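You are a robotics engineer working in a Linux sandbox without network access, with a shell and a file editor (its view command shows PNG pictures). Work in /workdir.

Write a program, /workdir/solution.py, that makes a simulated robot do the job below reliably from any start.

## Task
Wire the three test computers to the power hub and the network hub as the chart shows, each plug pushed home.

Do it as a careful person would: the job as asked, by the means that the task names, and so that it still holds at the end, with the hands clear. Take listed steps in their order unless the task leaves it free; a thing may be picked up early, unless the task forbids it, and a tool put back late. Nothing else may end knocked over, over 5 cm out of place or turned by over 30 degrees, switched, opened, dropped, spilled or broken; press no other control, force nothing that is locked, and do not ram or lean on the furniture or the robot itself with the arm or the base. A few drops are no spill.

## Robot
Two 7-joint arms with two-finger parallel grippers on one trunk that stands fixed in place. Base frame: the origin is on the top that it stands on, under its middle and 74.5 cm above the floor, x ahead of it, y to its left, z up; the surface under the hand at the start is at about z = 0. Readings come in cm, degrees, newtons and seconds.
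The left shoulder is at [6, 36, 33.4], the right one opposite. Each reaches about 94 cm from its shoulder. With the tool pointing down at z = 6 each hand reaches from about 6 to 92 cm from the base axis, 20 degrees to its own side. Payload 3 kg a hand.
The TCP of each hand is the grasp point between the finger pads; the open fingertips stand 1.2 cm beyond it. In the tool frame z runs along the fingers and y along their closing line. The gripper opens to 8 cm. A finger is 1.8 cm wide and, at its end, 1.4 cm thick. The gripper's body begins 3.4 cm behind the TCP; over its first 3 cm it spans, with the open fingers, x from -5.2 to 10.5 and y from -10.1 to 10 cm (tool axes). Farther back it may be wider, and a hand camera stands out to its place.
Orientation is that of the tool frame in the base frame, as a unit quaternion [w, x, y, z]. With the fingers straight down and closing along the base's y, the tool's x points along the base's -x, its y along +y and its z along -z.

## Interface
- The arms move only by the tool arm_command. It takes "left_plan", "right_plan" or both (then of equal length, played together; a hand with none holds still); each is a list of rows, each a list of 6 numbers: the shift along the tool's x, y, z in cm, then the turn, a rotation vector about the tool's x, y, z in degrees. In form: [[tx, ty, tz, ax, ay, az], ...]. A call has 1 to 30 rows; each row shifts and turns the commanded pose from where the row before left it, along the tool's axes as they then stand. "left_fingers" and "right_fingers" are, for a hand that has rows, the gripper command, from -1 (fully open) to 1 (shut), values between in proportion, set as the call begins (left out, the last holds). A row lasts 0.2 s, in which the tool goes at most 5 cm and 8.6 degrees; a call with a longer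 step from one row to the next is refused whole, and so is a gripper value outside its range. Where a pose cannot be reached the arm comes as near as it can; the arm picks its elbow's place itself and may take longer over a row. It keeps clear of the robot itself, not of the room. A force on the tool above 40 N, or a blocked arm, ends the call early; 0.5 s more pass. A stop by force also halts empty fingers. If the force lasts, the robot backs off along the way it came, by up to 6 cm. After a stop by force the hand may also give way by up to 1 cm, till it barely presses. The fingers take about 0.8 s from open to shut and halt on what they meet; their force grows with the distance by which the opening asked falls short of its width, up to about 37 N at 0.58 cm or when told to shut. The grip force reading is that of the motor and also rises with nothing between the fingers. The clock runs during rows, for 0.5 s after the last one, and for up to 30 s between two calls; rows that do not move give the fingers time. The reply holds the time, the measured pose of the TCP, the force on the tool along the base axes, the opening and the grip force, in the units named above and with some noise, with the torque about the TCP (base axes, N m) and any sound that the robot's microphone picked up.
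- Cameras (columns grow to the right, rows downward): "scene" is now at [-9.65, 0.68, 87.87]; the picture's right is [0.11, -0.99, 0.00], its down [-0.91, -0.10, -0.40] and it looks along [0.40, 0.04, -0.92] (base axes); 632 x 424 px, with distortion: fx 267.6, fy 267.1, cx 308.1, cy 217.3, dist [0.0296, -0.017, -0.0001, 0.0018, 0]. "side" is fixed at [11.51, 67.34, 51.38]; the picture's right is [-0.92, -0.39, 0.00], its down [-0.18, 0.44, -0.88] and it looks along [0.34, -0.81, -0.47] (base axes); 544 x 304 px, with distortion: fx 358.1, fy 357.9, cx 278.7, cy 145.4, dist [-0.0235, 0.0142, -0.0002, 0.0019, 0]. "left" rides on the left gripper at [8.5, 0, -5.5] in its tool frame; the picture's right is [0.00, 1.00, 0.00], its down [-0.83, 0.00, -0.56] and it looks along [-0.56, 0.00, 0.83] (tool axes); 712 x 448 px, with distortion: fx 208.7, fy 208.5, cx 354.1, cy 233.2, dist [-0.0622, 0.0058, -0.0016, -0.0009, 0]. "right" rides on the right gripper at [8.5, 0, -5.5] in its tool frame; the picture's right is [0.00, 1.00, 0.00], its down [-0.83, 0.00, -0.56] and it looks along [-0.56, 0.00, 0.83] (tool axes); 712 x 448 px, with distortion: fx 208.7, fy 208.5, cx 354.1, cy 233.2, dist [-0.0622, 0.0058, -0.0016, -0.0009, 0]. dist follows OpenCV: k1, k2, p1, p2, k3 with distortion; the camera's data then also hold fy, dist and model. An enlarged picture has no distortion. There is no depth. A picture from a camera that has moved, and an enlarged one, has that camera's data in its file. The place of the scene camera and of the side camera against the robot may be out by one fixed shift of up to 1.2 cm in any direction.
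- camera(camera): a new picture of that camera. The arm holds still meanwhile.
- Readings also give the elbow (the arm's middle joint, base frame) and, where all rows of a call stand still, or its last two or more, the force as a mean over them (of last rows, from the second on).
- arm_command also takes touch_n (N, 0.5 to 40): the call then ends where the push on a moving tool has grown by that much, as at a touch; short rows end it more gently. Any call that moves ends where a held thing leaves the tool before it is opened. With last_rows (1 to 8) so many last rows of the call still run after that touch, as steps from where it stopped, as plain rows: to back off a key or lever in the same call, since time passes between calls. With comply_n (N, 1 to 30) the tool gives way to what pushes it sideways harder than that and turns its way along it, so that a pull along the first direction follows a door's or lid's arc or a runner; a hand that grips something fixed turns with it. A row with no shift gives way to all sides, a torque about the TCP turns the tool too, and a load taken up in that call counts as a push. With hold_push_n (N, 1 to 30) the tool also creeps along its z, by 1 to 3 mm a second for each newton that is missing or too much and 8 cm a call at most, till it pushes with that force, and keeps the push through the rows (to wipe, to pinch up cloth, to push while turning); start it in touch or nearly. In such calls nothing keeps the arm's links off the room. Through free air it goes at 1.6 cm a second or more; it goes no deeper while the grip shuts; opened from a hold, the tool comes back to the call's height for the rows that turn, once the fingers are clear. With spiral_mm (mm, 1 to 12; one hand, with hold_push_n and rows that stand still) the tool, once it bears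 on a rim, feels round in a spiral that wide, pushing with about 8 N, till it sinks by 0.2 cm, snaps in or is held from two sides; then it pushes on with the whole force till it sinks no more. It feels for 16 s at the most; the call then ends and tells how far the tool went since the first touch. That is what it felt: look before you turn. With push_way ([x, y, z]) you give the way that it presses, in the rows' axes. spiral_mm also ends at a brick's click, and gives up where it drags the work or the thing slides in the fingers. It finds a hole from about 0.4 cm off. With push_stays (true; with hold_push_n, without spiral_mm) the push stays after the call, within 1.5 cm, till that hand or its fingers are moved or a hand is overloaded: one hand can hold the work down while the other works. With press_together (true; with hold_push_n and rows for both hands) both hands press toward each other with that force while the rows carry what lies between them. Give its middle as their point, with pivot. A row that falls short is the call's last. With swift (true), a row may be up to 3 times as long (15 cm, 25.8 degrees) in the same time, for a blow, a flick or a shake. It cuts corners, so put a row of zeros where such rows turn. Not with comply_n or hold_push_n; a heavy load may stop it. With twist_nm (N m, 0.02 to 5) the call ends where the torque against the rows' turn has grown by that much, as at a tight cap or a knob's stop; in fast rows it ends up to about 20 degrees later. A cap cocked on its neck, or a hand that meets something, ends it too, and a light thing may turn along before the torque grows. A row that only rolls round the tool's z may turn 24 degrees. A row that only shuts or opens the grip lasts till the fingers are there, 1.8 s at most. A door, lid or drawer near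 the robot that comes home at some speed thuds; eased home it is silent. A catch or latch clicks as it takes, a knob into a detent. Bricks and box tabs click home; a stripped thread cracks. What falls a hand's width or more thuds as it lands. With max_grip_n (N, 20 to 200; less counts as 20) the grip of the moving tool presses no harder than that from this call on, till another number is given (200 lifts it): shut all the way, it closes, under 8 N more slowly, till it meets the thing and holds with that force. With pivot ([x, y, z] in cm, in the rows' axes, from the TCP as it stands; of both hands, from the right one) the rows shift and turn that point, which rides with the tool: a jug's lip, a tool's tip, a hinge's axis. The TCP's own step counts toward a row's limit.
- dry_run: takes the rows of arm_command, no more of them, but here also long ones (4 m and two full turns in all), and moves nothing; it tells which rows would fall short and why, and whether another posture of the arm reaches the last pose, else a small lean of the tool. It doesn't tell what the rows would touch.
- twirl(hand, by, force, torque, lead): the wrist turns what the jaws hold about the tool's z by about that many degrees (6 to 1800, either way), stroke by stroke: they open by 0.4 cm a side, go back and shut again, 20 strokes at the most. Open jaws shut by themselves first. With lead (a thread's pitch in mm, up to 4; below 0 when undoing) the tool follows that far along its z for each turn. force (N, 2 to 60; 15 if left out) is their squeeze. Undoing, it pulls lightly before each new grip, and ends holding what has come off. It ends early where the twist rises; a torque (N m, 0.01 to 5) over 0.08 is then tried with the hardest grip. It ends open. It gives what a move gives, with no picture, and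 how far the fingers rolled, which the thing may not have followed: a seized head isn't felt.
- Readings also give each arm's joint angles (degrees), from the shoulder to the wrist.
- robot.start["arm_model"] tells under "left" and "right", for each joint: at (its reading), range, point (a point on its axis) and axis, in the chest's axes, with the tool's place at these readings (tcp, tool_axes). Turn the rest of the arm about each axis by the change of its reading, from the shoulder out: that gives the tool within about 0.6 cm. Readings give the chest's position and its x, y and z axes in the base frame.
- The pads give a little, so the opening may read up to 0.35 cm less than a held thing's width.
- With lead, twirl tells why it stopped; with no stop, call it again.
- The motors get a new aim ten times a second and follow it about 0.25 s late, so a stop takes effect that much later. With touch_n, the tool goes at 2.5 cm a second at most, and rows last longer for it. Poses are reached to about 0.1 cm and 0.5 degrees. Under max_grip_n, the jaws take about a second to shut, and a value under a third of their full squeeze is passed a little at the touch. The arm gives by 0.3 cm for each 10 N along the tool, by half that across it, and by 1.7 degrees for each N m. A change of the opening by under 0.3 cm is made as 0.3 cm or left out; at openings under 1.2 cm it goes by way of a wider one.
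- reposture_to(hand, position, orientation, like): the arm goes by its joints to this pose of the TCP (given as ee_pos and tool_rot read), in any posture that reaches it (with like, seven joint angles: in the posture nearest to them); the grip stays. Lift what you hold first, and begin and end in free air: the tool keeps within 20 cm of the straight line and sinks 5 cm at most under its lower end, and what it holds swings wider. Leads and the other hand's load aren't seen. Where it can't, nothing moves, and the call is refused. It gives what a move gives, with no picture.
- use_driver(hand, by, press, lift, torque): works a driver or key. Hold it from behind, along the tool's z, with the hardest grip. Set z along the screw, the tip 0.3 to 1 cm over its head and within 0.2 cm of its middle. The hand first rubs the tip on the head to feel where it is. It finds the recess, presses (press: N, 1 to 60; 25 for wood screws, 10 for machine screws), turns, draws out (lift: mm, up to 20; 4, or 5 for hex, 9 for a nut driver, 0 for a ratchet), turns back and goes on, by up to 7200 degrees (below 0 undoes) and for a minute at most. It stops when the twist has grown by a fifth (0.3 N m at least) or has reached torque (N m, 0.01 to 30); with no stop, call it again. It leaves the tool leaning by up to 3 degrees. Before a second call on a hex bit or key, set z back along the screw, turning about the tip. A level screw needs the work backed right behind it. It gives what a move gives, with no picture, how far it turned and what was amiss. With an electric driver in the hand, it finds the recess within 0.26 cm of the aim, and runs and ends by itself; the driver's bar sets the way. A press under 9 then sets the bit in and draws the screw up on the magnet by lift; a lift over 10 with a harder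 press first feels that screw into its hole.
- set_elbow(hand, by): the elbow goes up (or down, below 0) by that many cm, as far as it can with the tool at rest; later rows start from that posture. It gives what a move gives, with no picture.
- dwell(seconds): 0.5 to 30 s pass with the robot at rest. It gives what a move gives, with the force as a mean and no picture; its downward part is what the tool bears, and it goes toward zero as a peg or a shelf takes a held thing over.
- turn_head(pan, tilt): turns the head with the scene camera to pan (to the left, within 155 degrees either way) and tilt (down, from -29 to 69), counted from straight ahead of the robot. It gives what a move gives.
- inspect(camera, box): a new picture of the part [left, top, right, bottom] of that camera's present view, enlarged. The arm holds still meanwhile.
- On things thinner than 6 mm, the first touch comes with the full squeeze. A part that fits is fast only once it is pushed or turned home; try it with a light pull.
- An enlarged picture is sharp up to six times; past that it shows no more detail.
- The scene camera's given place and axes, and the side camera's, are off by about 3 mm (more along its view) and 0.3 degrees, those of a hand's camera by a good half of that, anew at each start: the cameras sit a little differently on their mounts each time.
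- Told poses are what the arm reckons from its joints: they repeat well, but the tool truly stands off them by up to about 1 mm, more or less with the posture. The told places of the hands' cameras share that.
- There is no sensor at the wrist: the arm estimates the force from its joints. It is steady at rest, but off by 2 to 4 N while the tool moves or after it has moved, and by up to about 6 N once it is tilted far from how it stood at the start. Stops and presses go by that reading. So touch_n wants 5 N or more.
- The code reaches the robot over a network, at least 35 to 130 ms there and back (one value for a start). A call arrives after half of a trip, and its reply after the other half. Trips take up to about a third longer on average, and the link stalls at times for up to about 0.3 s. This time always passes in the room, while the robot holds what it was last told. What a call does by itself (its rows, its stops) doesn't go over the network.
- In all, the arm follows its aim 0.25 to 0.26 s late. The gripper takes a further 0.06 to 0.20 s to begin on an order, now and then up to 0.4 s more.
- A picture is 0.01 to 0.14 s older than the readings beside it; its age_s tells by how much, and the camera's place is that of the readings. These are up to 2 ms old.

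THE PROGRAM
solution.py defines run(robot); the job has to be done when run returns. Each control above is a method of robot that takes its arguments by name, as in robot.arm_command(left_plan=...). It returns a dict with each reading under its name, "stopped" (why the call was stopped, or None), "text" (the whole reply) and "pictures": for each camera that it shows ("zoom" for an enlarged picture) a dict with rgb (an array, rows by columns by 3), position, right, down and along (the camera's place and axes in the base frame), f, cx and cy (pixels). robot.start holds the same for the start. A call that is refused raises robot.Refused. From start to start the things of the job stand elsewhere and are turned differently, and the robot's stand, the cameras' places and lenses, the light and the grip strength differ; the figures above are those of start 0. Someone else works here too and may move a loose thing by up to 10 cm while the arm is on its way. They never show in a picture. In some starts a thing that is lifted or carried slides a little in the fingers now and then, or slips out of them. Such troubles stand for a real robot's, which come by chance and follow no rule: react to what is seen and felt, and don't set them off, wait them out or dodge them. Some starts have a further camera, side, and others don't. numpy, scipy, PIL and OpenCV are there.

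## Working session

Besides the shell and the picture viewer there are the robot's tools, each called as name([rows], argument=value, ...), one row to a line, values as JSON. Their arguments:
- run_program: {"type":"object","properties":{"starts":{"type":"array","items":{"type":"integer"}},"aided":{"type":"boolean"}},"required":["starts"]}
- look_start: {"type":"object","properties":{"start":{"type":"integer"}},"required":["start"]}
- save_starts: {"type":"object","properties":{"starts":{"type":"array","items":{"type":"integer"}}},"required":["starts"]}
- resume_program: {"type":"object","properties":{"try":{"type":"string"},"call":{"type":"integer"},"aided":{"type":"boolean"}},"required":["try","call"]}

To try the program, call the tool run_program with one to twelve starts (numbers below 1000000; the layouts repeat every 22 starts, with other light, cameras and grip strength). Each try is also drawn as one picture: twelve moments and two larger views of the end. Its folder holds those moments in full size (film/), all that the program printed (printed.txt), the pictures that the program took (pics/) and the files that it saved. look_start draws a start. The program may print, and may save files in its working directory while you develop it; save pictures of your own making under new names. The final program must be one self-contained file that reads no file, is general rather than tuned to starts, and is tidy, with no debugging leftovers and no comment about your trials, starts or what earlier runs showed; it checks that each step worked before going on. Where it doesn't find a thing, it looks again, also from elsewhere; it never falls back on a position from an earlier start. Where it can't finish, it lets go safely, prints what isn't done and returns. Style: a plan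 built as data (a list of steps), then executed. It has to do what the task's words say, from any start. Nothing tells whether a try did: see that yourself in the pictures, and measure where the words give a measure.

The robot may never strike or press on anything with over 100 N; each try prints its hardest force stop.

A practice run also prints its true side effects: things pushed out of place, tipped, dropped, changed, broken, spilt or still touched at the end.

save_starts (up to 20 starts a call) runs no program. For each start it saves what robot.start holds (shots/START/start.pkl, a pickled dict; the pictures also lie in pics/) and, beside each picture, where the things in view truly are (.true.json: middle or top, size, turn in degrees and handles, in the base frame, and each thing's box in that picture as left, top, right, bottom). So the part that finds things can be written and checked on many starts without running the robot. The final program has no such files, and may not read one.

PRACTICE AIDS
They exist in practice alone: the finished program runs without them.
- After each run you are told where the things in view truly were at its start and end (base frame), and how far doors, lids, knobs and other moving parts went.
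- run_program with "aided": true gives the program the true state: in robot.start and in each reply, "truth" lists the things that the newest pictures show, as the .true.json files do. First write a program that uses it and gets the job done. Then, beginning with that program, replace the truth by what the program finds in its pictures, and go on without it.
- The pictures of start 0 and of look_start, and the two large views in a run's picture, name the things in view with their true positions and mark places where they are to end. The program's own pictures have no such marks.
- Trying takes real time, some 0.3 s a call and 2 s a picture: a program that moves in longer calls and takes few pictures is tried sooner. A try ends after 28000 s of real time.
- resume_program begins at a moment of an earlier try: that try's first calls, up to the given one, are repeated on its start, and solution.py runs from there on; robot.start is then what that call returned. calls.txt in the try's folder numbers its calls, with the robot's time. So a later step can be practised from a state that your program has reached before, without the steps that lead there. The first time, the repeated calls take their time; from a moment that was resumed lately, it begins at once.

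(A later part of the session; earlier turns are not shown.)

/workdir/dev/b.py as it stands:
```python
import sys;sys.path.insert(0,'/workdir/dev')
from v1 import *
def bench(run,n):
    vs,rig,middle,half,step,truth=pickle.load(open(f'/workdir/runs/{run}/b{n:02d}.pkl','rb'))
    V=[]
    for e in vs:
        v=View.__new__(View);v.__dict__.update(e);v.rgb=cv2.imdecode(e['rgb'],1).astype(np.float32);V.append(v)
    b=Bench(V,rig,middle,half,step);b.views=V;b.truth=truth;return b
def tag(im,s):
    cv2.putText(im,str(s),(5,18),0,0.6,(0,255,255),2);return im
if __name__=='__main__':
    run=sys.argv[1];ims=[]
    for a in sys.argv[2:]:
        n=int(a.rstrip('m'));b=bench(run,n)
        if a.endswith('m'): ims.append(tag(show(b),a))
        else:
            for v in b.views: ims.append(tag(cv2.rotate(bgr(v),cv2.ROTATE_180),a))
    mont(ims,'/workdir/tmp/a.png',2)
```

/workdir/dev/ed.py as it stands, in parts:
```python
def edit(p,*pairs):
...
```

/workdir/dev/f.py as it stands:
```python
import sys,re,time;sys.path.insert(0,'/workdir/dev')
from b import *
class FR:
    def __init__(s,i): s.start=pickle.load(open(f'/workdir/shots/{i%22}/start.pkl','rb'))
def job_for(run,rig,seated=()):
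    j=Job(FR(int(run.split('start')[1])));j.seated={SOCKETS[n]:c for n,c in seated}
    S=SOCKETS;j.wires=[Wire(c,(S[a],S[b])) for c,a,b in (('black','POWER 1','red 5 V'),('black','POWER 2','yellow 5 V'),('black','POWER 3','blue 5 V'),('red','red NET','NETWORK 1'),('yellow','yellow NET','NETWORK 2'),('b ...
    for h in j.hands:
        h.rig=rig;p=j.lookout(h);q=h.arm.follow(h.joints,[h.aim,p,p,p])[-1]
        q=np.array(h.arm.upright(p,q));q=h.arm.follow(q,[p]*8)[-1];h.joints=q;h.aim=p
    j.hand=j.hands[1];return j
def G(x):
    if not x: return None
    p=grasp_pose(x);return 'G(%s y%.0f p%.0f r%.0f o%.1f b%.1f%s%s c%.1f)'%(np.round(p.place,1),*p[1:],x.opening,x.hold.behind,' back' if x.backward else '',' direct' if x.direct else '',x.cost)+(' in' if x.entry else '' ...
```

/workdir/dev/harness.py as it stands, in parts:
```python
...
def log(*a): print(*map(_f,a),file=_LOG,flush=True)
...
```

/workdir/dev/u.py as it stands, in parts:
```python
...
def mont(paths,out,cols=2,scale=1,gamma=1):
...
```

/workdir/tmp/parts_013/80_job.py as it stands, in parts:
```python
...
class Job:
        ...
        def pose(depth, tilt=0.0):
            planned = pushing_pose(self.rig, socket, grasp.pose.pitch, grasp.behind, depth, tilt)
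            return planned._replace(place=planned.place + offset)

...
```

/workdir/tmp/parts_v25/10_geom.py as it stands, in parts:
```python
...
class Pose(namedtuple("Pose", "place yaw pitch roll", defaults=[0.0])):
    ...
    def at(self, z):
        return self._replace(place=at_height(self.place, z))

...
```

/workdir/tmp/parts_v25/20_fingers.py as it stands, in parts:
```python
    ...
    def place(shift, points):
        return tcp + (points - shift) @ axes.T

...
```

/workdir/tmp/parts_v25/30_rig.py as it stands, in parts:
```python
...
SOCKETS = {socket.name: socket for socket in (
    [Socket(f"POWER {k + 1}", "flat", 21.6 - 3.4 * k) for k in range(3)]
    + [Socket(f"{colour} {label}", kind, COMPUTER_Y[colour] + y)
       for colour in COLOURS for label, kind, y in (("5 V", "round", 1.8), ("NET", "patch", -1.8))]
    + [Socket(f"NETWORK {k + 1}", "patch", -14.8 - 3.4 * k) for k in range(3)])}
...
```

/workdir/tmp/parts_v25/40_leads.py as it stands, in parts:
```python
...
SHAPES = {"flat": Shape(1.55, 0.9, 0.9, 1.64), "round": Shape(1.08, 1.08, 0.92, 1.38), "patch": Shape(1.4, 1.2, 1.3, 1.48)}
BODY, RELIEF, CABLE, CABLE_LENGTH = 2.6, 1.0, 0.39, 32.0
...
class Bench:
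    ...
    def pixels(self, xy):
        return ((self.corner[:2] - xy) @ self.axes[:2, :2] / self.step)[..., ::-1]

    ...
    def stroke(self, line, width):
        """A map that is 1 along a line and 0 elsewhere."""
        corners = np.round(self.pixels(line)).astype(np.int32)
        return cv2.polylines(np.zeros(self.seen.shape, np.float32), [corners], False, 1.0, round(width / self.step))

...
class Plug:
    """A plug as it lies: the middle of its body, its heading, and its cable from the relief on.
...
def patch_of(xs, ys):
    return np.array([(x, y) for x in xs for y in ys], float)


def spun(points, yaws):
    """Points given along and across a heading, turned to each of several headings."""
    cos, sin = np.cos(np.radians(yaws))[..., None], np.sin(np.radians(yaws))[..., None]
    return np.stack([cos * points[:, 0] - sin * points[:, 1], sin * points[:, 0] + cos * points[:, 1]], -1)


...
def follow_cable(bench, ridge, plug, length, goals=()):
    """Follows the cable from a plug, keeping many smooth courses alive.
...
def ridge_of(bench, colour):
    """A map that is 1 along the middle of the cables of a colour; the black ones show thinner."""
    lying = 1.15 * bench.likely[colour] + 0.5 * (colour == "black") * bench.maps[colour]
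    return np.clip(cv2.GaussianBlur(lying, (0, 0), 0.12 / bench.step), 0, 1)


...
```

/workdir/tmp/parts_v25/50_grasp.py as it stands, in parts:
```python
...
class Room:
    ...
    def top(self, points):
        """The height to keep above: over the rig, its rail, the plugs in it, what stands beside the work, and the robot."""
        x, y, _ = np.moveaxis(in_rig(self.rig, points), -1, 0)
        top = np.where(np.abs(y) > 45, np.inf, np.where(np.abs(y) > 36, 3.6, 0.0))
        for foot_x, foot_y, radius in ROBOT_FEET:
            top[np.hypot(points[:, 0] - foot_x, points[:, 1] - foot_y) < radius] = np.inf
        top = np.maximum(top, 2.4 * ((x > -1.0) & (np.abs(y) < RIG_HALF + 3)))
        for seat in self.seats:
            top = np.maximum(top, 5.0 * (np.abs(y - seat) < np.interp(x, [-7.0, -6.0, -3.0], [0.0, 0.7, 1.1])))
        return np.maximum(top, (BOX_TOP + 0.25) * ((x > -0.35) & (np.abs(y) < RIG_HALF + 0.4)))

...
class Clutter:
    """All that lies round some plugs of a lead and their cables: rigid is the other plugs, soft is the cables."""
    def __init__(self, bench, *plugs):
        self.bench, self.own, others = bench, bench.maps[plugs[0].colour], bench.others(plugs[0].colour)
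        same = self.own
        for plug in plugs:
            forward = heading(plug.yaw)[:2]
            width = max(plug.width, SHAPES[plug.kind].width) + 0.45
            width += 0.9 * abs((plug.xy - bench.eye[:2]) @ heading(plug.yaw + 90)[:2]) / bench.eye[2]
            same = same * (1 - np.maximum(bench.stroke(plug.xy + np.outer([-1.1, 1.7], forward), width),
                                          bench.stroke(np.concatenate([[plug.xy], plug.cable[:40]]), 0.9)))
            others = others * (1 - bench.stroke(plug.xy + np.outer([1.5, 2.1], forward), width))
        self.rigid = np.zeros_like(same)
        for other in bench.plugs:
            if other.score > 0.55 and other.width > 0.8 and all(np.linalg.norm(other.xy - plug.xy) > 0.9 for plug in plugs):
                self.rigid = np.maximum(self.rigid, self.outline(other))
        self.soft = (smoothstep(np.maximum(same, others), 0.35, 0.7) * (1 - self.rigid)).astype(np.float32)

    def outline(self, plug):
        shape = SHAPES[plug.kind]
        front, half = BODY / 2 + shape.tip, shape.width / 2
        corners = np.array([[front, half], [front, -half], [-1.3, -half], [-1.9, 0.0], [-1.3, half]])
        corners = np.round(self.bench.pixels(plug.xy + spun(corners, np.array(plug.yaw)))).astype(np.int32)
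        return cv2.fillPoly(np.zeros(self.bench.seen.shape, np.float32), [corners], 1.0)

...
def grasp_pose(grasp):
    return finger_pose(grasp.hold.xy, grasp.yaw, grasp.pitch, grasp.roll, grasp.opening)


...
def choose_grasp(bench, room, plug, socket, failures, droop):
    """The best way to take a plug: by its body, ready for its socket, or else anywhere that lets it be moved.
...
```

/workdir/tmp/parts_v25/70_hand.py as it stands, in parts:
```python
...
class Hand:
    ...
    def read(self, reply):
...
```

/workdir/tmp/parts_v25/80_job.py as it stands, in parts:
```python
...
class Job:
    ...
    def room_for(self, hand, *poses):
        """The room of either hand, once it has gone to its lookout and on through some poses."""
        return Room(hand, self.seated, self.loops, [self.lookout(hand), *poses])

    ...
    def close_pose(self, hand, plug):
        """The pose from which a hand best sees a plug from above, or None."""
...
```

```bash
cd /workdir; grep -n "" runs/042_start108/log.txt | sed -n 141,235p | cut -c1-200; python dev/b.py 042_start108 46 47 47m
```

```text
141:  #287 loose_ends -> (E(<blue patch [ 31.4 -11.1] y51 s1.00 w1.48> blue NET t0.0 False))
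142:  #287 choose_grasp B42 L -> G([ 31.3 -11.3   1.4] y41 p4 r0 o2.7 b0.0 direct c0.2)
143:  #289 look_closely -> (B43 <blue patch [ 31.6 -10.9] y51 s1.00 w1.45>)
144:  #289 choose_grasp B43 L -> G([ 31.4 -11.    1.4] y41 p4 r0 o2.6 b0.0 direct c0.2)
145:  #289 chosen <blue patch [ 31.6 -10.9] y51 s1.00 w1.45> G([ 31.4 -11.    1.4] y41 p4 r0 o2.6 b0.0 direct c0.2) blue NET left
146:  #291 still_there B44 -> True
147:  #294 pick_up -> True (1.38) -0.01
148:      grip 45 [ 0.22 -0.77  4.  ] [0. 0. 0.]
149:      heard#303 snap [ 38.99 -16.79   4.99]
150:  #306 push_in blue NET -> True
151:  #306 connect blue NET-NETWORK 3 -> True t=547 cpu=51 
152:
153:  #309 loose_leads B46 black -> ((<black round [29.5 -6.4] y3 s0.00 w0.92> <black flat [28.9 -1.7] y6 s0.91 w1.58>))
154:  #309 loose_ends -> (E(<black flat [28.9 -1.7] y6 s0.91 w1.58> POWER 3 t0.0 False) E(<black round [29.5 -6.4] y3 s0.00 w0.92> blue 5 V t0.0 False))
155:  #309 choose_grasp B46 L -> G([28.7 -1.7  1.4] y6 p4 r0 o2.4 b0.0 direct c0.1) in[0.3 0. ] leave
156:  #311 look_closely -> (B47 <black flat [29.  -1.6] y4 s0.86 w1.70>)
157:  #311 choose_grasp B47 L -> G([28.8 -1.6  1.4] y4 p4 r0 o2.5 b0.0 direct c0.0) in[-0. -0.] leave
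158:  #311 chosen <black flat [29.  -1.6] y4 s0.86 w1.70> G([28.8 -1.6  1.4] y4 p4 r0 o2.5 b0.0 direct c0.0) in[-0. -0.] leave POWER 3 left
159:  #313 still_there B48 -> True
160:      stop#318 touch [28.91 -1.61  1.54]
161:  #319 pick_up -> True (1.66) 0.37
162:      squared (1.63) 0.00
163:      stop#323 touch [28.32 -1.6   1.65]
164:      heard#325 pop [34.83  7.86  7.55]
165:      grip 49 [ 0.22 -1.12  4.  ] [0. 0. 0.]
166:      stop#329 touch [36.58  7.8   6.42]
167:      heard#332 snap [38.99  7.8   5.32]
168:  #335 push_in POWER 3 -> True
169:      seat 50 POWER 2 True
170:      seat 51 POWER 1 True
171:      seat 52 POWER 3 True
172:      seat 53 red 5 V True
173:      seat 54 red NET True
174:      seat 55 yellow 5 V False
175:      seat 56 blue NET True
176:      seat 57 NETWORK 1 True
177:      seat 58 NETWORK 3 True
178:  #352 press_home yellow 5 V -> None
179:  #352 check_seats -> 8
180:  #352 connect POWER 3-blue 5 V -> False t=621 cpu=55 
181:
182:      seat 59 POWER 2 True
183:      seat 60 POWER 1 True
184:      seat 61 POWER 3 True
185:      seat 62 red 5 V True
186:      seat 63 red NET True
187:      seat 64 blue NET True
188:      seat 65 NETWORK 1 True
189:      seat 66 NETWORK 3 True
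190:  #361 check_seats -> 8
191:  #364 loose_leads B67 red -> ()
192:  #364 loose_leads B67 yellow -> ((<yellow patch [ 31.4 -36.5] y18 s0.92 w1.55> <yellow patch [ 31.3 -33.5] y9 s0.92 w1.53>))
193:  #364 loose_leads B67 blue -> ()
194:  #364 loose_leads B67 black -> ((<black round [34.7 -4.6] y-98 s0.94 w1.06> <black flat [40.1 12.9] y0 s1.00 w0.00 @POWER 2>) (<black round [30.2 -6.1] y-46 s0.64 w-0.05> <black flat [40.1  9.2] 
195:  #364 plan_wiring -> ((POWER 2-yellow 5 V None) (POWER 3-blue 5 V None) (yellow NET-NETWORK 2 [ 31.37 -35.  ]))
196:  #366 loose_leads B68 black -> ((<black round [34.7 -4.6] y-98 s0.93 w1.06> <black flat [40.1 12.9] y0 s1.00 w0.00 @POWER 2>) (<black round [30.2 -6.1] y-46 s0.63 w-0.05> <black flat [40.1  9.2] 
197:  #366 loose_ends -> (E(<black round [34.7 -4.6] y-98 s0.93 w1.06> yellow 5 V t0.0 False))
198:  #366 choose_grasp B68 L -> None
199:  #366 choose_grasp B68 R -> None
200:  #366 choose_end -> None
201:  #369 loose_leads B69 black -> ((<black round [34.7 -4.7] y-96 s0.87 w1.05> <black flat [39.7 12. ] y0 s1.00 w0.00 @POWER 2>) (<black round [30.2 -6.1] y-47 s0.68 w-0.08> <black flat [39.7  8.3] 
202:  #369 loose_ends -> (E(<black round [34.7 -4.7] y-96 s0.87 w1.05> yellow 5 V t0.0 False))
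203:  #369 choose_grasp B69 L -> None
204:  #369 choose_grasp B69 R -> None
205:  #369 choose_end -> None
206:  #372 loose_leads B70 black -> ((<black round [34.7 -4.4] y-95 s0.97 w1.07> <black flat [39.7 13.6] y0 s1.00 w0.00 @POWER 2>) (<black round [30.2 -6. ] y-46 s0.71 w0.98> <black flat [39.7  9.9] y
207:  #372 loose_ends -> (E(<black round [34.7 -4.4] y-95 s0.97 w1.07> yellow 5 V t0.0 False))
208:  #372 choose_grasp B70 L -> None
209:  #372 choose_grasp B70 R -> None
210:  #372 choose_end -> None
211:  #375 loose_leads B71 black -> ((<black round [34.8 -4.7] y-100 s0.91 w1.01> <black flat [40.4 12.4] y0 s1.00 w0.00 @POWER 2>) (<black round [30.4 -6.3] y-47 s0.61 w-0.02> <black flat [40.4  8.7]
212:  #375 loose_ends -> (E(<black round [34.8 -4.7] y-100 s0.91 w1.01> yellow 5 V t0.0 False))
213:  #375 choose_grasp B71 L -> None
214:  #375 choose_grasp B71 R -> None
215:  #375 choose_end -> None
216:  #378 loose_leads B72 black -> ((<black round [34.8 -4.6] y-98 s0.93 w1.06> <black flat [40.1 12.9] y0 s1.00 w0.00 @POWER 2>) (<black round [30.2 -6.1] y-46 s0.63 w-0.05> <black flat [40.1  9.2] 
217:  #378 loose_ends -> (E(<black round [34.8 -4.6] y-98 s0.93 w1.06> yellow 5 V t0.0 False))
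218:  #378 choose_grasp B72 L -> None
219:  #378 choose_grasp B72 R -> None
220:  #378 choose_end -> None
221:  #378 connect POWER 2-yellow 5 V -> False t=657 cpu=76 
222:
223:      seat 73 POWER 2 False
224:      seat 74 POWER 1 True
225:      seat 75 POWER 3 True
226:      seat 76 red 5 V True
227:      seat 77 red NET True
228:      seat 78 blue NET True
229:      seat 79 NETWORK 1 True
230:      seat 80 NETWORK 3 True
231:      stop#390 touch [38.57 11.26  5.06]
232:  #393 press_home POWER 2 -> None
233:  #393 check_seats -> 8
234:  #396 loose_leads B81 red -> ()
235:  #396 loose_leads B81 yellow -> ((<yellow patch [ 31.4 -33.5] y9 s0.92 w1.58> <yellow patch [ 31.4 -36.5] y18 s0.92 w1.55>))
```

View /workdir/tmp/a.png

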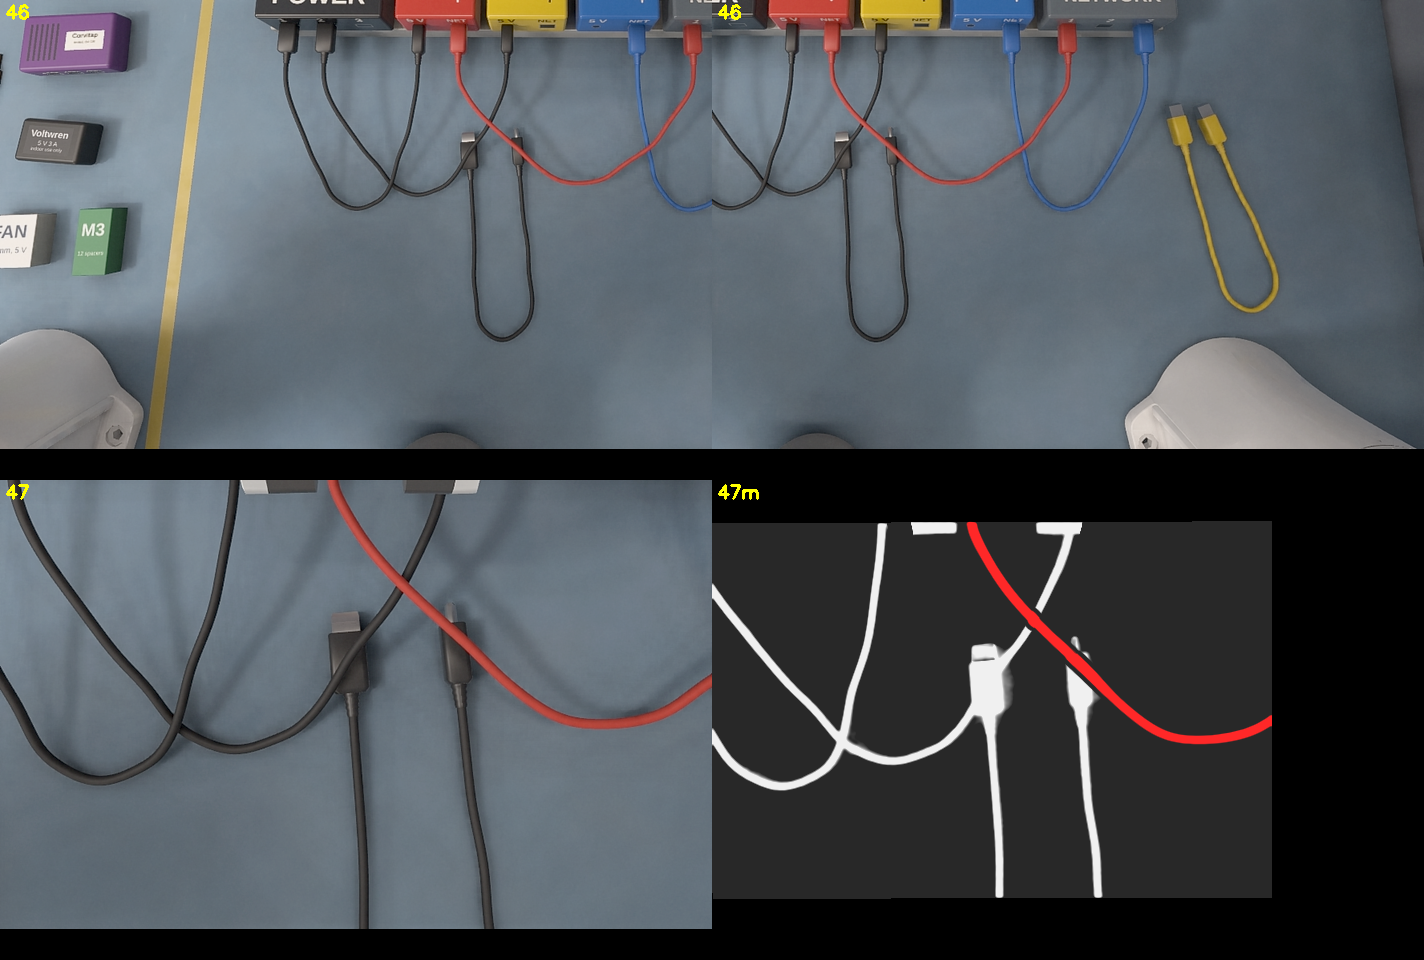

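```bash
cd /workdir; cat > tmp/e.py <<'EOF'
from ed import edit
edit('parts/50_grasp.py',
("""            top = np.maximum(top, 5.0 * (np.abs(y - seat) < np.interp(x, [-7.0, -6.0, -3.0], [0.0, 0.7, 1.1])))
""","""            under = np.abs(y - seat) < np.interp(x, [-7.0, -6.0, -3.0], [0.0, 0.7, 1.1])
            top = np.maximum(top, under * np.interp(x, [-4.0, -3.0], [4.4, 5.0]))
"""),
("""                                          bench.stroke(np.concatenate([[plug.xy], plug.cable[:40]]), 0.9)))
""","""                                          bench.stroke(np.concatenate([[plug.xy], plug.cable[:40]]), 0.9)))
            same = np.maximum(same, self.cable_across(plug, width))
"""),
("""    def outline(self, plug):
""","""    def cable_across(self, plug, width):
        \"\"\"A map of the cable of a plug's own colour that shows on both its sides, and so runs across it.\"\"\"
        sides = plug.xy + spun(patch_of(np.arange(-3.0, 3.01, 0.1), np.array([-1, 1]) * (width / 2 + 0.2)), np.array(plug.yaw))
        shares = ndimage.uniform_filter1d(self.bench.at(self.own, sides).reshape(-1, 2), 3, axis=0)
        return self.bench.stroke(sides.reshape(-1, 2, 2)[shares.argmax(0), [0, 1]], CABLE) * (shares.max(0).min() > 0.8)

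    def outline(self, plug):
"""))
EOF
cd dev; PYTHONPATH=. python ../tmp/e.py; cd ..; dev/build.sh final; cat dev/v1.py | head -30
cat > tmp/t20.py <<'EOF'
import sys,glob;sys.path.insert(0,'/workdir/dev')
from f import *
ims=[];N=0
for d in sorted(glob.glob('/workdir/runs/0[234]*_start*')):
    run=d.split('/')[-1]
    if int(run[:3])<29: continue
    try: L=open(d+'/log.txt').read()
    except: continue
    for m in re.finditer(r'look_closely -> \(B(\d+) <(\w+) \w+ \[\s*([-\d.]+)\s+([-\d.]+)\s*\] y(\S+) s(\S+) w(\S+?)[> ]',L):
        if m[2]!='black': continue
        b=bench(run,int(m[1]));p=Plug(m[2],np.array([float(m[3]),float(m[4])]),float(m[5]),float(m[6]),float(m[7]))
        c=Clutter.__new__(Clutter);c.bench=b;c.own=b.maps['black']
        width = max(p.width, SHAPES[p.kind].width) + 0.45
        s=c.cable_across(p,width);N+=1
        if s.max()>0:
            im=np.clip(b.rgb*np.array([95,125,150]),0,255).astype(np.uint8)[...,::-1].copy();im[s>0,1]=200
            u,v=b.pixels(p.xy).astype(int);ims.append(tag(im[max(v-120,0):v+120,max(u-120,0):u+120].copy(),run[1:3]+'_'+run[9:]+':'+m[1]))
print(N,len(ims));mont(ims,'/workdir/tmp/a.png',6)
EOF
python tmp/t20.py
```

```text
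2070 solution.py
import sys,time;sys.path.insert(0,'dev')
from t import *
def show(b,plugs=(),paths=()):
    im=np.zeros((*b.seen.shape,3),np.float32)+40*b.seen[...,None]
    for c,col in (('black',(200,200,200)),('red',(0,0,215)),('yellow',(0,200,200)),('blue',(215,80,0))): im+=b.maps[c][...,None]*np.array(col)
    im=np.clip(im,0,255).astype(np.uint8)
    for p in paths: cv2.polylines(im,[(b.pixels(p)*16).astype(np.int32)],False,tuple(int(x) for x in np.random.randint(0,160,3)),1,cv2.LINE_AA,4)
    for p in plugs:
        a,c=b.pixels(p.xy),b.pixels(p.xy+2.4*heading(p.yaw)[:2])
        cv2.arrowedLine(im,tuple(a.astype(int)),tuple(c.astype(int)),(0,255,0),1,cv2.LINE_AA)
        cv2.putText(im,'%.2f/%.1f'%(p.score,p.width),tuple((c+[-25,-4]).astype(int)),0,0.35,(255,0,255),1)
    return im
if __name__=='__main__':
    ims=[]
    for i in (1,3,5,9,12):
        o=views(i);rig=o['rig'];t=time.time()
        b=Bench([o['over19'],o['over-19']],rig,on_rig(rig,[-16,0,0]),(19,40));t1=time.time()
        P=[p for c in ('black',)+COLOURS for p in find_plugs(b,c,10 if c=='black' else 4)];t2=time.time()
        B=[p for p in P if p.colour=='black'];r=ridge_of(b,'black');paths=[]
        for p in B[:6]:
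            _,arr=follow_cable(b,r,p,35,[q for q in B if q is not p])
            best=sorted(arr.items(),key=lambda e:e[1][0])[:2];paths.append(best[0][1][1])
            print(i,B.index(p),p.xy,[(B.index(g),round(c,1),len(pp)/2) for g,(c,pp) in best])
        print(round(t1-t,1),round(t2-t1,1),round(time.time()-t2,1))
        ims.append(show(b,P,paths))
    mont(ims,'tmp/a.png',2)
203 24
```

View /workdir/tmp/a.png

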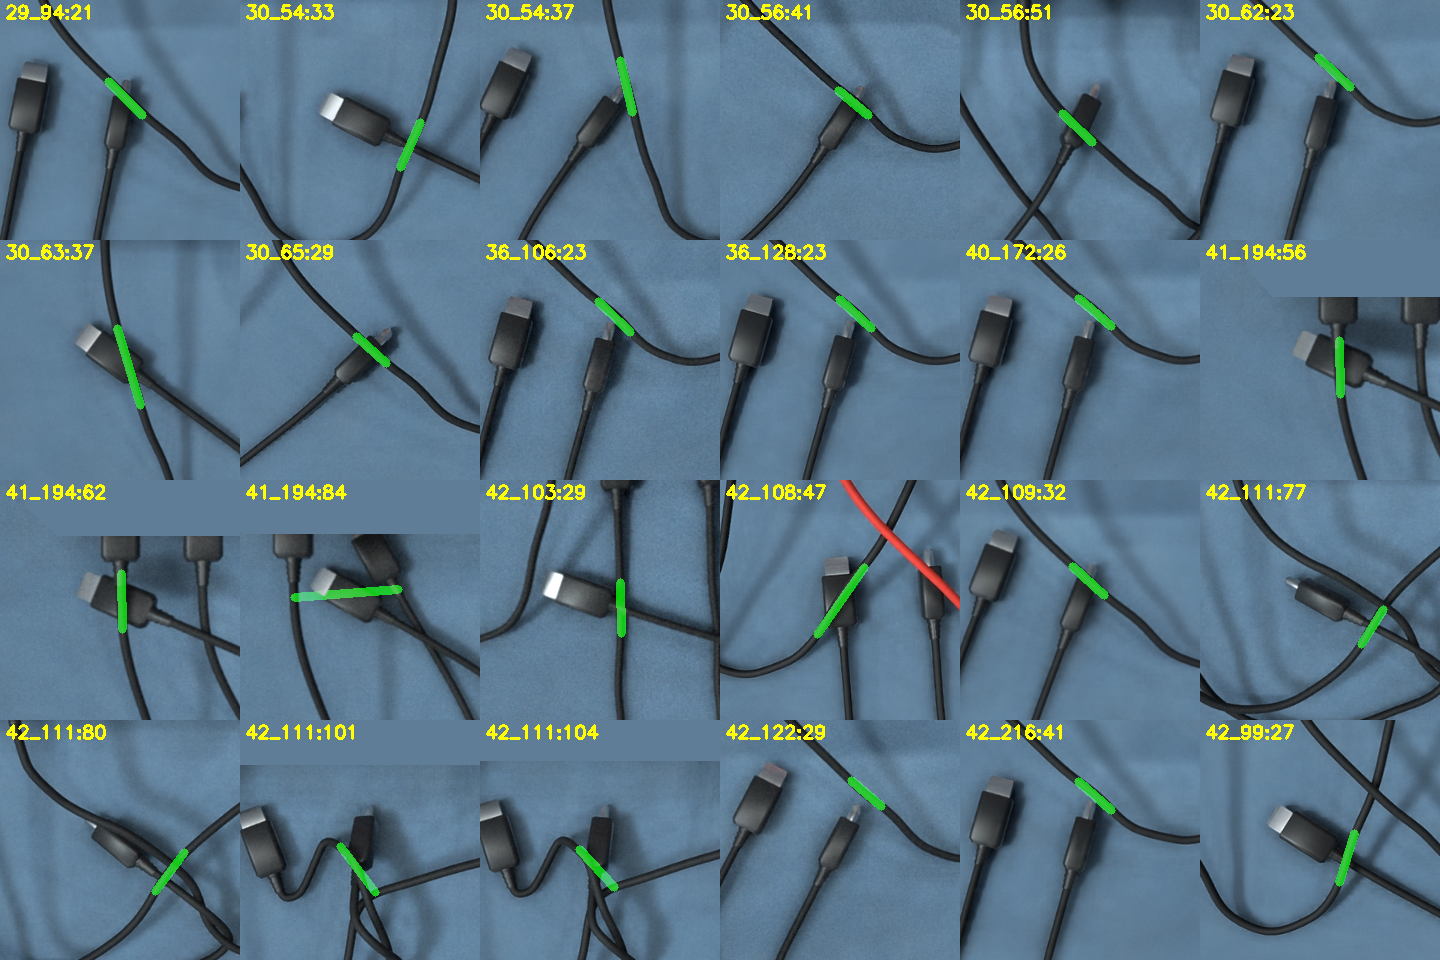

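```bash
cd /workdir; cat > tmp/t21.py <<'EOF'
import sys,glob;sys.path.insert(0,'/workdir/dev')
from f import *
ims=[]
for a in '029_start94:21 030_start54:33 030_start56:41 030_start56:51 030_start63:37 030_start65:29 042_start103:29 042_start108:47 042_start109:32 042_start111:77 042_start99:27 030_start62:23'.split():
    run,n=a.split(':');n=int(n);L=open(f'/workdir/runs/{run}/log.txt').read()
    m=re.search(r'look_closely -> \(B0*%d <(\w+) \w+ \[\s*([-\d.]+)\s+([-\d.]+)\s*\] y(\S+) s(\S+) w(\S+?)[> ].*\n.*choose_grasp B\d+ (\w).*\n.*chosen <.*?> (G.*) (\w+ (?:\d|5 V)) (\w+)\n'%n,L)
    b=bench(run,n);p=Plug(m[1],np.array([float(m[2]),float(m[3])]),float(m[4]),float(m[5]),float(m[6]))
    p.cable=follow_cable(b,ridge_of(b,'black'),p,14.0)[0];q=Plug('black',p.xy+50,0.);q.cable=p.cable+50;p.partner=q
    j=job_for(run,b.rig);h=j.hands[m[7]=='L'];pose=j.close_pose(h,p)
    g=choose_grasp(b,j.room_for(h,pose),p,SOCKETS[m[9]],[],0)
    print(a,m[8],'\n      ',G(g),g.entry and np.round((g.entry.place-grasp_pose(g).place)[:2],1))
    im=np.clip(b.rgb*np.array([95,125,150]),0,255).astype(np.uint8)[...,::-1].copy()
    def box(pose,op,col):
        for s in (1,-1):
            c=pose.place[:2]+spun(np.array([[-.9,s*op/2],[.9,s*op/2],[.9,s*(op/2+1.45)],[-.9,s*(op/2+1.45)]]),np.array(pose.yaw));cv2.polylines(im,[np.int32(b.pixels(c))],True,col,1,cv2.LINE_AA)
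    box(grasp_pose(g),g.opening,(0,255,0))
    if g.entry: box(g.entry,0,(0,255,255))
    u,v=b.pixels(p.xy).astype(int);ims.append(tag(im[max(v-160,0):v+160,max(u-160,0):u+160].copy(),a[1:3]+a[9:]))
mont(ims,'/workdir/tmp/a.png',4)
EOF
python tmp/t21.py
```

```text
029_start94:21 G([34.8  3.9  1.4] y-12 p4 r-0 o2.0 b0.0 direct c0.6) in[0.2 0.9] leave 
       G([34.1  4.   1.4] y-12 p4 r-0 o2.0 b0.7 direct c0.8) in leave [-0.2  0.4]
030_start54:33 G([30.4  6.7  1.6] y56 p4 r-5 o2.7 b0.0 direct c0.7) 
       G([30.5  6.7  1.4] y56 p4 r0 o2.7 b0.0 direct c0.1) None
030_start56:41 G([ 32.8 -22.5   1.7] y-34 p-16 r5 o1.9 b0.7 direct c1.3) leave 
       G([ 32.9 -22.4   1.5] y-34 p-16 r-0 o2.0 b0.7 direct c0.8) leave None
030_start56:51 G([ 37.  -19.3   1.5] y-11 p12 r-0 o2.6 b0.7 direct c2.1) in[-0.4  1. ] leave 
       G([ 37.8 -19.6   1.4] y-27 p4 r-0 o2.0 b0.0 direct c2.4) in [ 0.9 -1.5]
030_start63:37 G([36.5  8.9  1.6] y46 p4 r-5 o2.7 b0.0 direct c0.7) in[-0.2 -0.2] leave 
       G([36.5  8.9  1.4] y38 p4 r0 o3.0 b0.0 direct c2.3) in [-0.4  2. ]
030_start65:29 G([29.7  4.5  1.6] y-46 p4 r5 o2.0 b0.7 direct c0.9) in[-0.  0.] leave 
       G([29.6  4.5  1.4] y-38 p4 r-0 o2.3 b0.7 direct c0.5) in leave [-0. -0.]
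042_start103:29 G([26.2  1.3  1.4] y70 p4 r0 o2.4 b0.0 direct c0.7) in[-0.7  0.6] leave 
       G([26.1  1.3  1.4] y70 p4 r0 o2.4 b0.0 direct c1.8) in [-0.3  1.1]
042_start108:47 G([28.8 -1.6  1.4] y4 p4 r0 o2.5 b0.0 direct c0.0) in[-0. -0.] leave 
       G([28.8 -1.6  1.4] y-4 p4 r-0 o2.8 b0.0 direct c2.0) in [1. 2.]
042_start109:32 G([29.3  4.4  1.4] y-29 p4 r-0 o2.3 b0.7 direct c0.5) leave 
       G([29.3  4.4  1.4] y-29 p4 r-0 o2.3 b0.7 direct c0.5) leave None
042_start111:77 G([35.5 -1.7  1.7] y63 p12 r-5 o2.1 b0.0 direct c3.8) in[-0.4  0.5] 
       G([35.6 -1.7  1.5] y55 p12 r0 o2.4 b0.0 direct c1.3) in [-0.5  0.3]
042_start99:27 G([28.3  6.   1.5] y57 p12 r0 o2.5 b0.0 direct c0.6) in[-0.1  0.4] leave 
       G([28.4  6.1  1.4] y65 p4 r0 o2.8 b0.0 direct c0.2) in [0.1 0.3]
030_start62:23 G([26.7 -7.8  1.4] y-16 p4 r-0 o1.9 b0.0 direct c0.0) leave 
       G([26.7 -7.7  1.4] y-16 p4 r-0 o1.9 b0.0 direct c0.0) leave None
```

View /workdir/tmp/a.png

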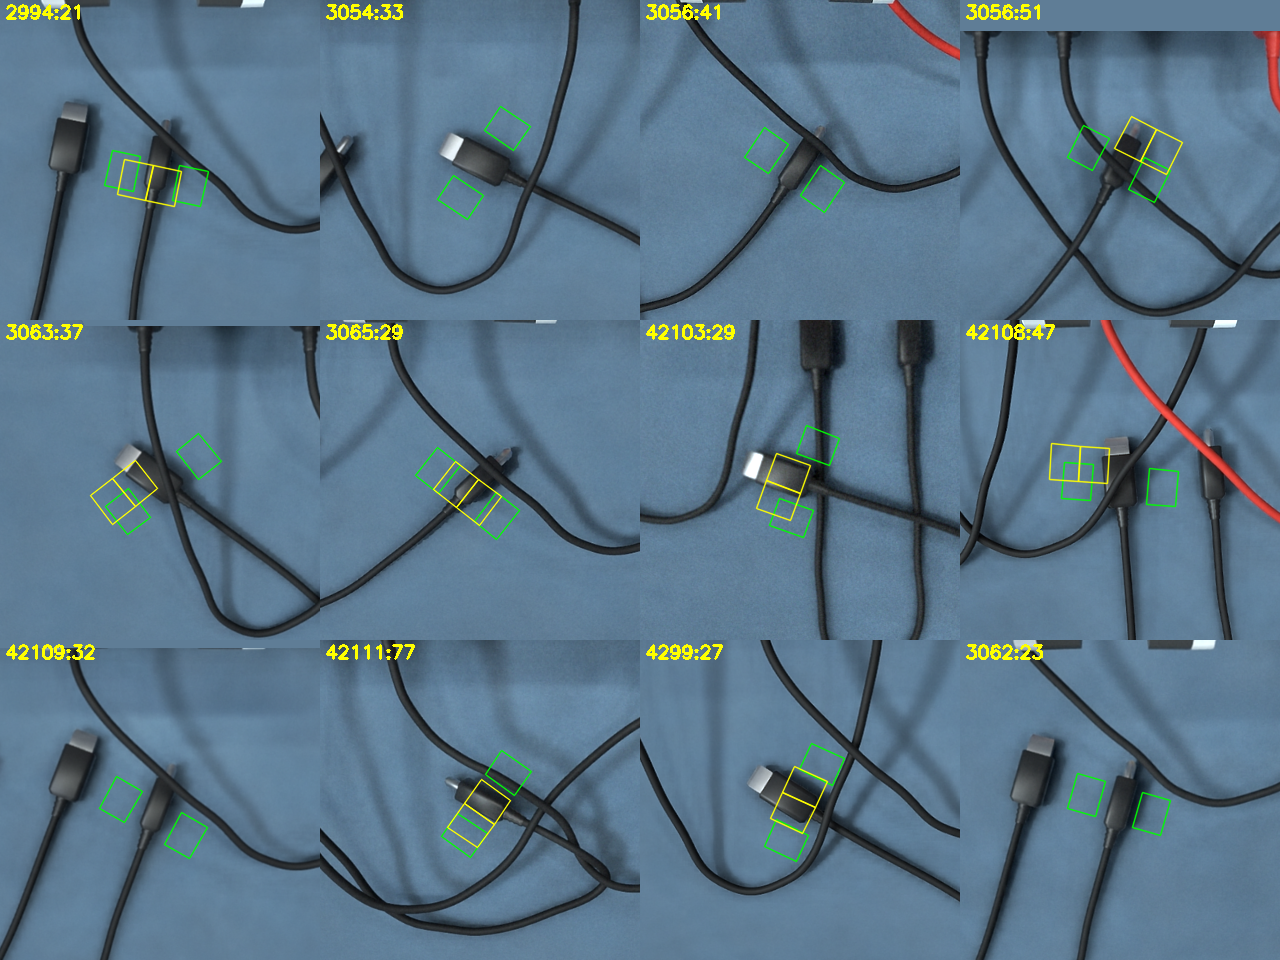

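```bash
cd /workdir; grep -n "" runs/042_start111/log.txt | grep -E "loose_ends|choose_end|choose_fetch|pop|put_down|chosen|push_in|pick_up" | tail -52 | cut -c1-190; python - <<'EOF'
import sys;sys.path.insert(0,'/workdir/dev')
from b import *
ims=[]
for run,n in (('042_start108',68),('042_start111',107),('042_start111',100),('042_start111',76)):
    b=bench(run,n);im=np.clip(b.rgb*np.array([95,125,150]),0,255).astype(np.uint8)[...,::-1].copy();im[~b.seen]=30
    ims.append(tag(cv2.resize(im[25:300,130:560],None,fx=1.6,fy=1.6),n))
mont(ims,'/workdir/tmp/a.png',2)
EOF
```

```text
371:  #707 loose_ends -> (E(<black flat [42.8  1.9] y-136 s0.63 w1.61> POWER 3 t0.0 False))
374:  #707 choose_end -> None
376:  #710 loose_ends -> (E(<black flat [42.8  2. ] y-138 s0.63 w1.61> POWER 3 t0.0 False))
379:  #710 choose_end -> None
396:  #725 loose_ends -> (E(<red patch [ 35.4 -25.8] y-0 s1.00 w1.39> red NET t1.2 True) E(<red patch [ 36.9 -30.4] y2 s0.99 w1.43> NETWORK 1 t8.6 False))
400:  #732 pick_up -> True (0.32) -0.03
402:  #740 loose_ends -> (E(<red patch [ 33.3 -22.9] y3 s0.98 w1.13> red NET t1.2 True) E(<red patch [ 36.9 -30.5] y1 s1.00 w1.43> NETWORK 1 t6.2 False))
405:  #745 pick_up -> True (0.32) 0.02
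407:  #754 loose_ends -> (E(<red patch [ 31.5 -20.3] y17 s1.00 w1.37> red NET t0.2 False) E(<red patch [ 36.8 -30.5] y-0 s0.99 w1.44> NETWORK 1 t0.5 False))
411:  #756 chosen <red patch [ 31.7 -20.2] y18 s1.00 w1.45> G([ 31.5 -20.2   1.4] y18 p4 r0 o2.3 b0.0 direct c0.0) red NET left
413:  #761 pick_up -> True (1.37) -0.07
416:  #773 push_in red NET -> True
418:  #776 loose_ends -> (E(<red patch [ 37.6 -29. ] y-64 s1.00 w1.44> NETWORK 1 t0.0 False))
423:  #778 chosen <red patch [ 37.7 -28.8] y-64 s1.00 w1.44> G([ 37.4 -28.7   1.8] y-64 p4 r10 o2.3 b0.0 direct c1.0) NETWORK 1 left
425:  #783 pick_up -> True (1.37) 0.11
431:  #797 push_in NETWORK 1 -> True
435:  #800 loose_ends -> (E(<yellow patch [ 33.1 -35.5] y-0 s0.96 w1.48> yellow NET t0.2 False) E(<yellow patch [ 33.3 -40.1] y-0 s0.93 w1.47> NETWORK 2 t9.5 False))
439:  #802 chosen <yellow patch [ 33.3 -35.4] y2 s1.00 w1.49> G([ 33.1 -35.4   1.4] y2 p4 r0 o2.3 b0.0 direct c0.0) yellow NET left
441:  #807 pick_up -> True (1.37) -0.03
447:  #821 push_in yellow NET -> True
449:  #824 loose_ends -> (E(<yellow patch [ 34.2 -37.6] y-70 s0.99 w1.43> NETWORK 2 t0.0 True))
453:  #832 pick_up -> True (0.27) 0.01
455:  #840 loose_ends -> (E(<yellow patch [ 30.2 -37.3] y-90 s1.00 w1.43> NETWORK 2 t0.0 True))
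458:  #845 pick_up -> True (0.30) 0.11
460:  #853 loose_ends -> (E(<yellow patch [ 25.2 -36.1] y-108 s1.00 w1.44> NETWORK 2 t0.0 False))
465:  #855 chosen <yellow patch [ 25.3 -35.9] y-108 s1.00 w1.45> G([ 26.9 -30.5   1.5] y-81 p12 r-0 o2.8 b5.3 c6.2) NETWORK 2 left
467:  #860 pick_up -> True (0.35) -0.09
468:  #867 put_down P([ 30.2 -27.1   1.5] y-20 p12 r0) 4.00 ->
470:  #870 loose_ends -> (E(<yellow patch [ 33.6 -31.4] y-48 s1.00 w1.22> NETWORK 2 t0.0 False))
475:  #872 chosen <yellow patch [ 33.6 -31.2] y-47 s1.00 w1.49> G([ 33.3 -30.8   1.5] y-47 p20 r-0 o2.3 b0.0 direct c1.6) in[-0.7 -0.6] NETWORK 2 left
477:  #880 pick_up -> True (1.39) 0.02
483:  #894 push_in NETWORK 2 -> True
487:  #898 loose_ends -> (E(<black flat [42.8  1.9] y-140 s0.66 w1.60> POWER 3 t0.0 False))
490:  #898 choose_end -> None
492:  #901 loose_ends -> (E(<black flat [42.7  1.8] y-140 s0.73 w1.60> POWER 3 t0.0 False))
495:  #901 choose_end -> None
497:  #905 loose_ends -> (E(<black flat [42.8  2. ] y-144 s0.63 w1.55> POWER 3 t0.0 False))
500:  #905 choose_end -> None
502:  #909 loose_ends -> (E(<black flat [42.8  1.9] y-139 s0.64 w1.72> POWER 3 t0.0 False))
505:  #909 choose_end -> None
507:  #913 loose_ends -> (E(<black flat [42.8  1.9] y-139 s0.67 w1.65> POWER 3 t0.0 False))
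510:  #913 choose_end -> None
527:  #927 loose_ends -> (E(<black flat [42.8  1.9] y-140 s0.66 w1.60> POWER 3 t0.0 False))
530:  #927 choose_end -> None
532:  #930 loose_ends -> (E(<black flat [42.8  1.8] y-140 s0.71 w1.60> POWER 3 t0.0 False))
535:  #930 choose_end -> None
537:  #934 loose_ends -> (E(<black flat [43.  -0.6] y165 s0.63 w1.32> POWER 3 t0.0 False))
540:  #934 choose_end -> None
542:  #938 loose_ends -> (E(<black flat [42.8  1.9] y-141 s0.61 w1.62> POWER 3 t0.0 False))
545:  #938 choose_end -> None
547:  #942 loose_ends -> (E(<black flat [42.8  1.9] y-139 s0.67 w1.65> POWER 3 t0.0 False))
550:  #942 choose_end -> None
```

View /workdir/tmp/a.png

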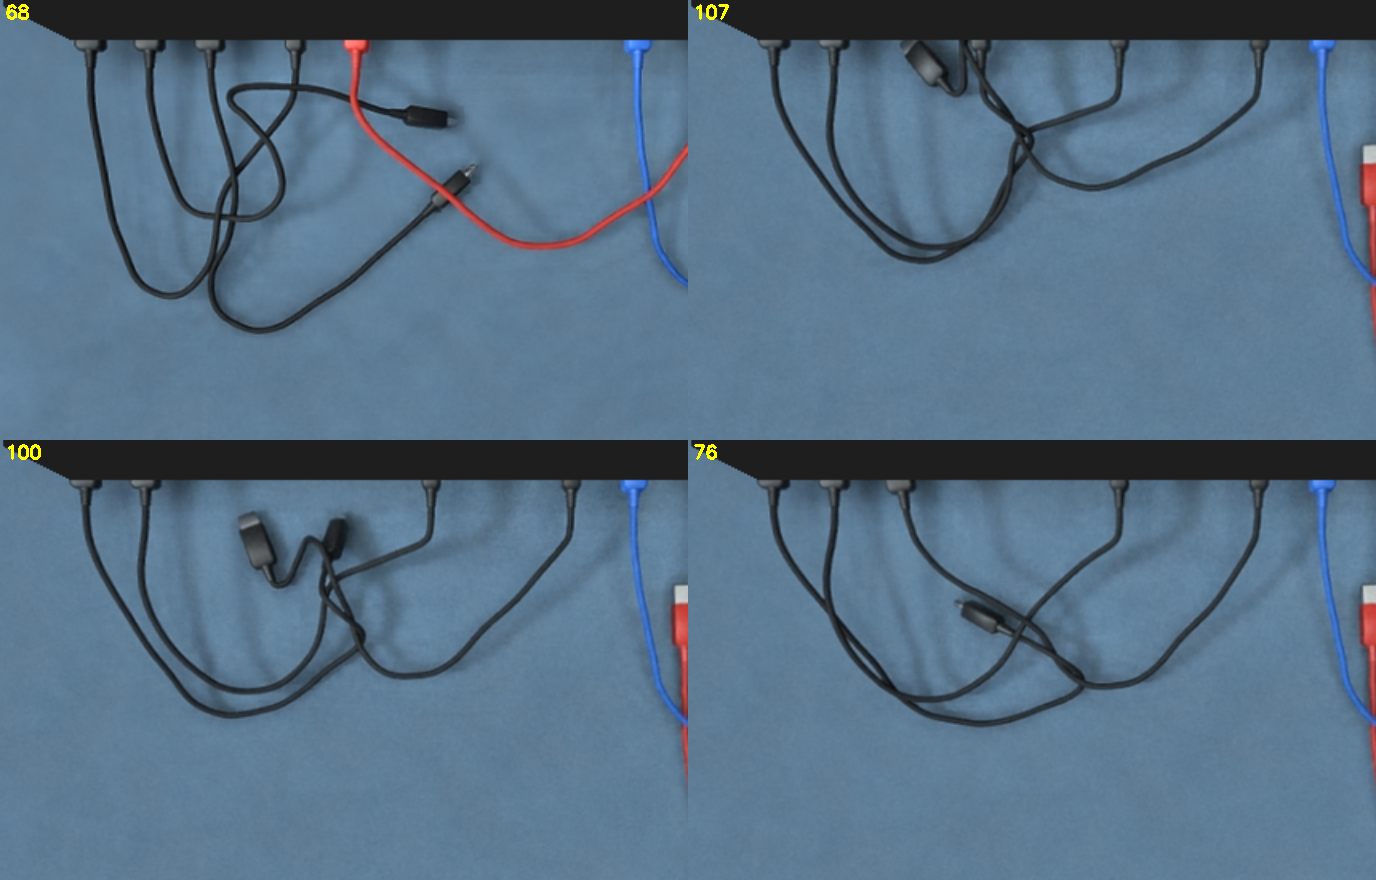

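```bash
cd /workdir; python dev/q.py 042_start111 0 15
```

```text
53
```

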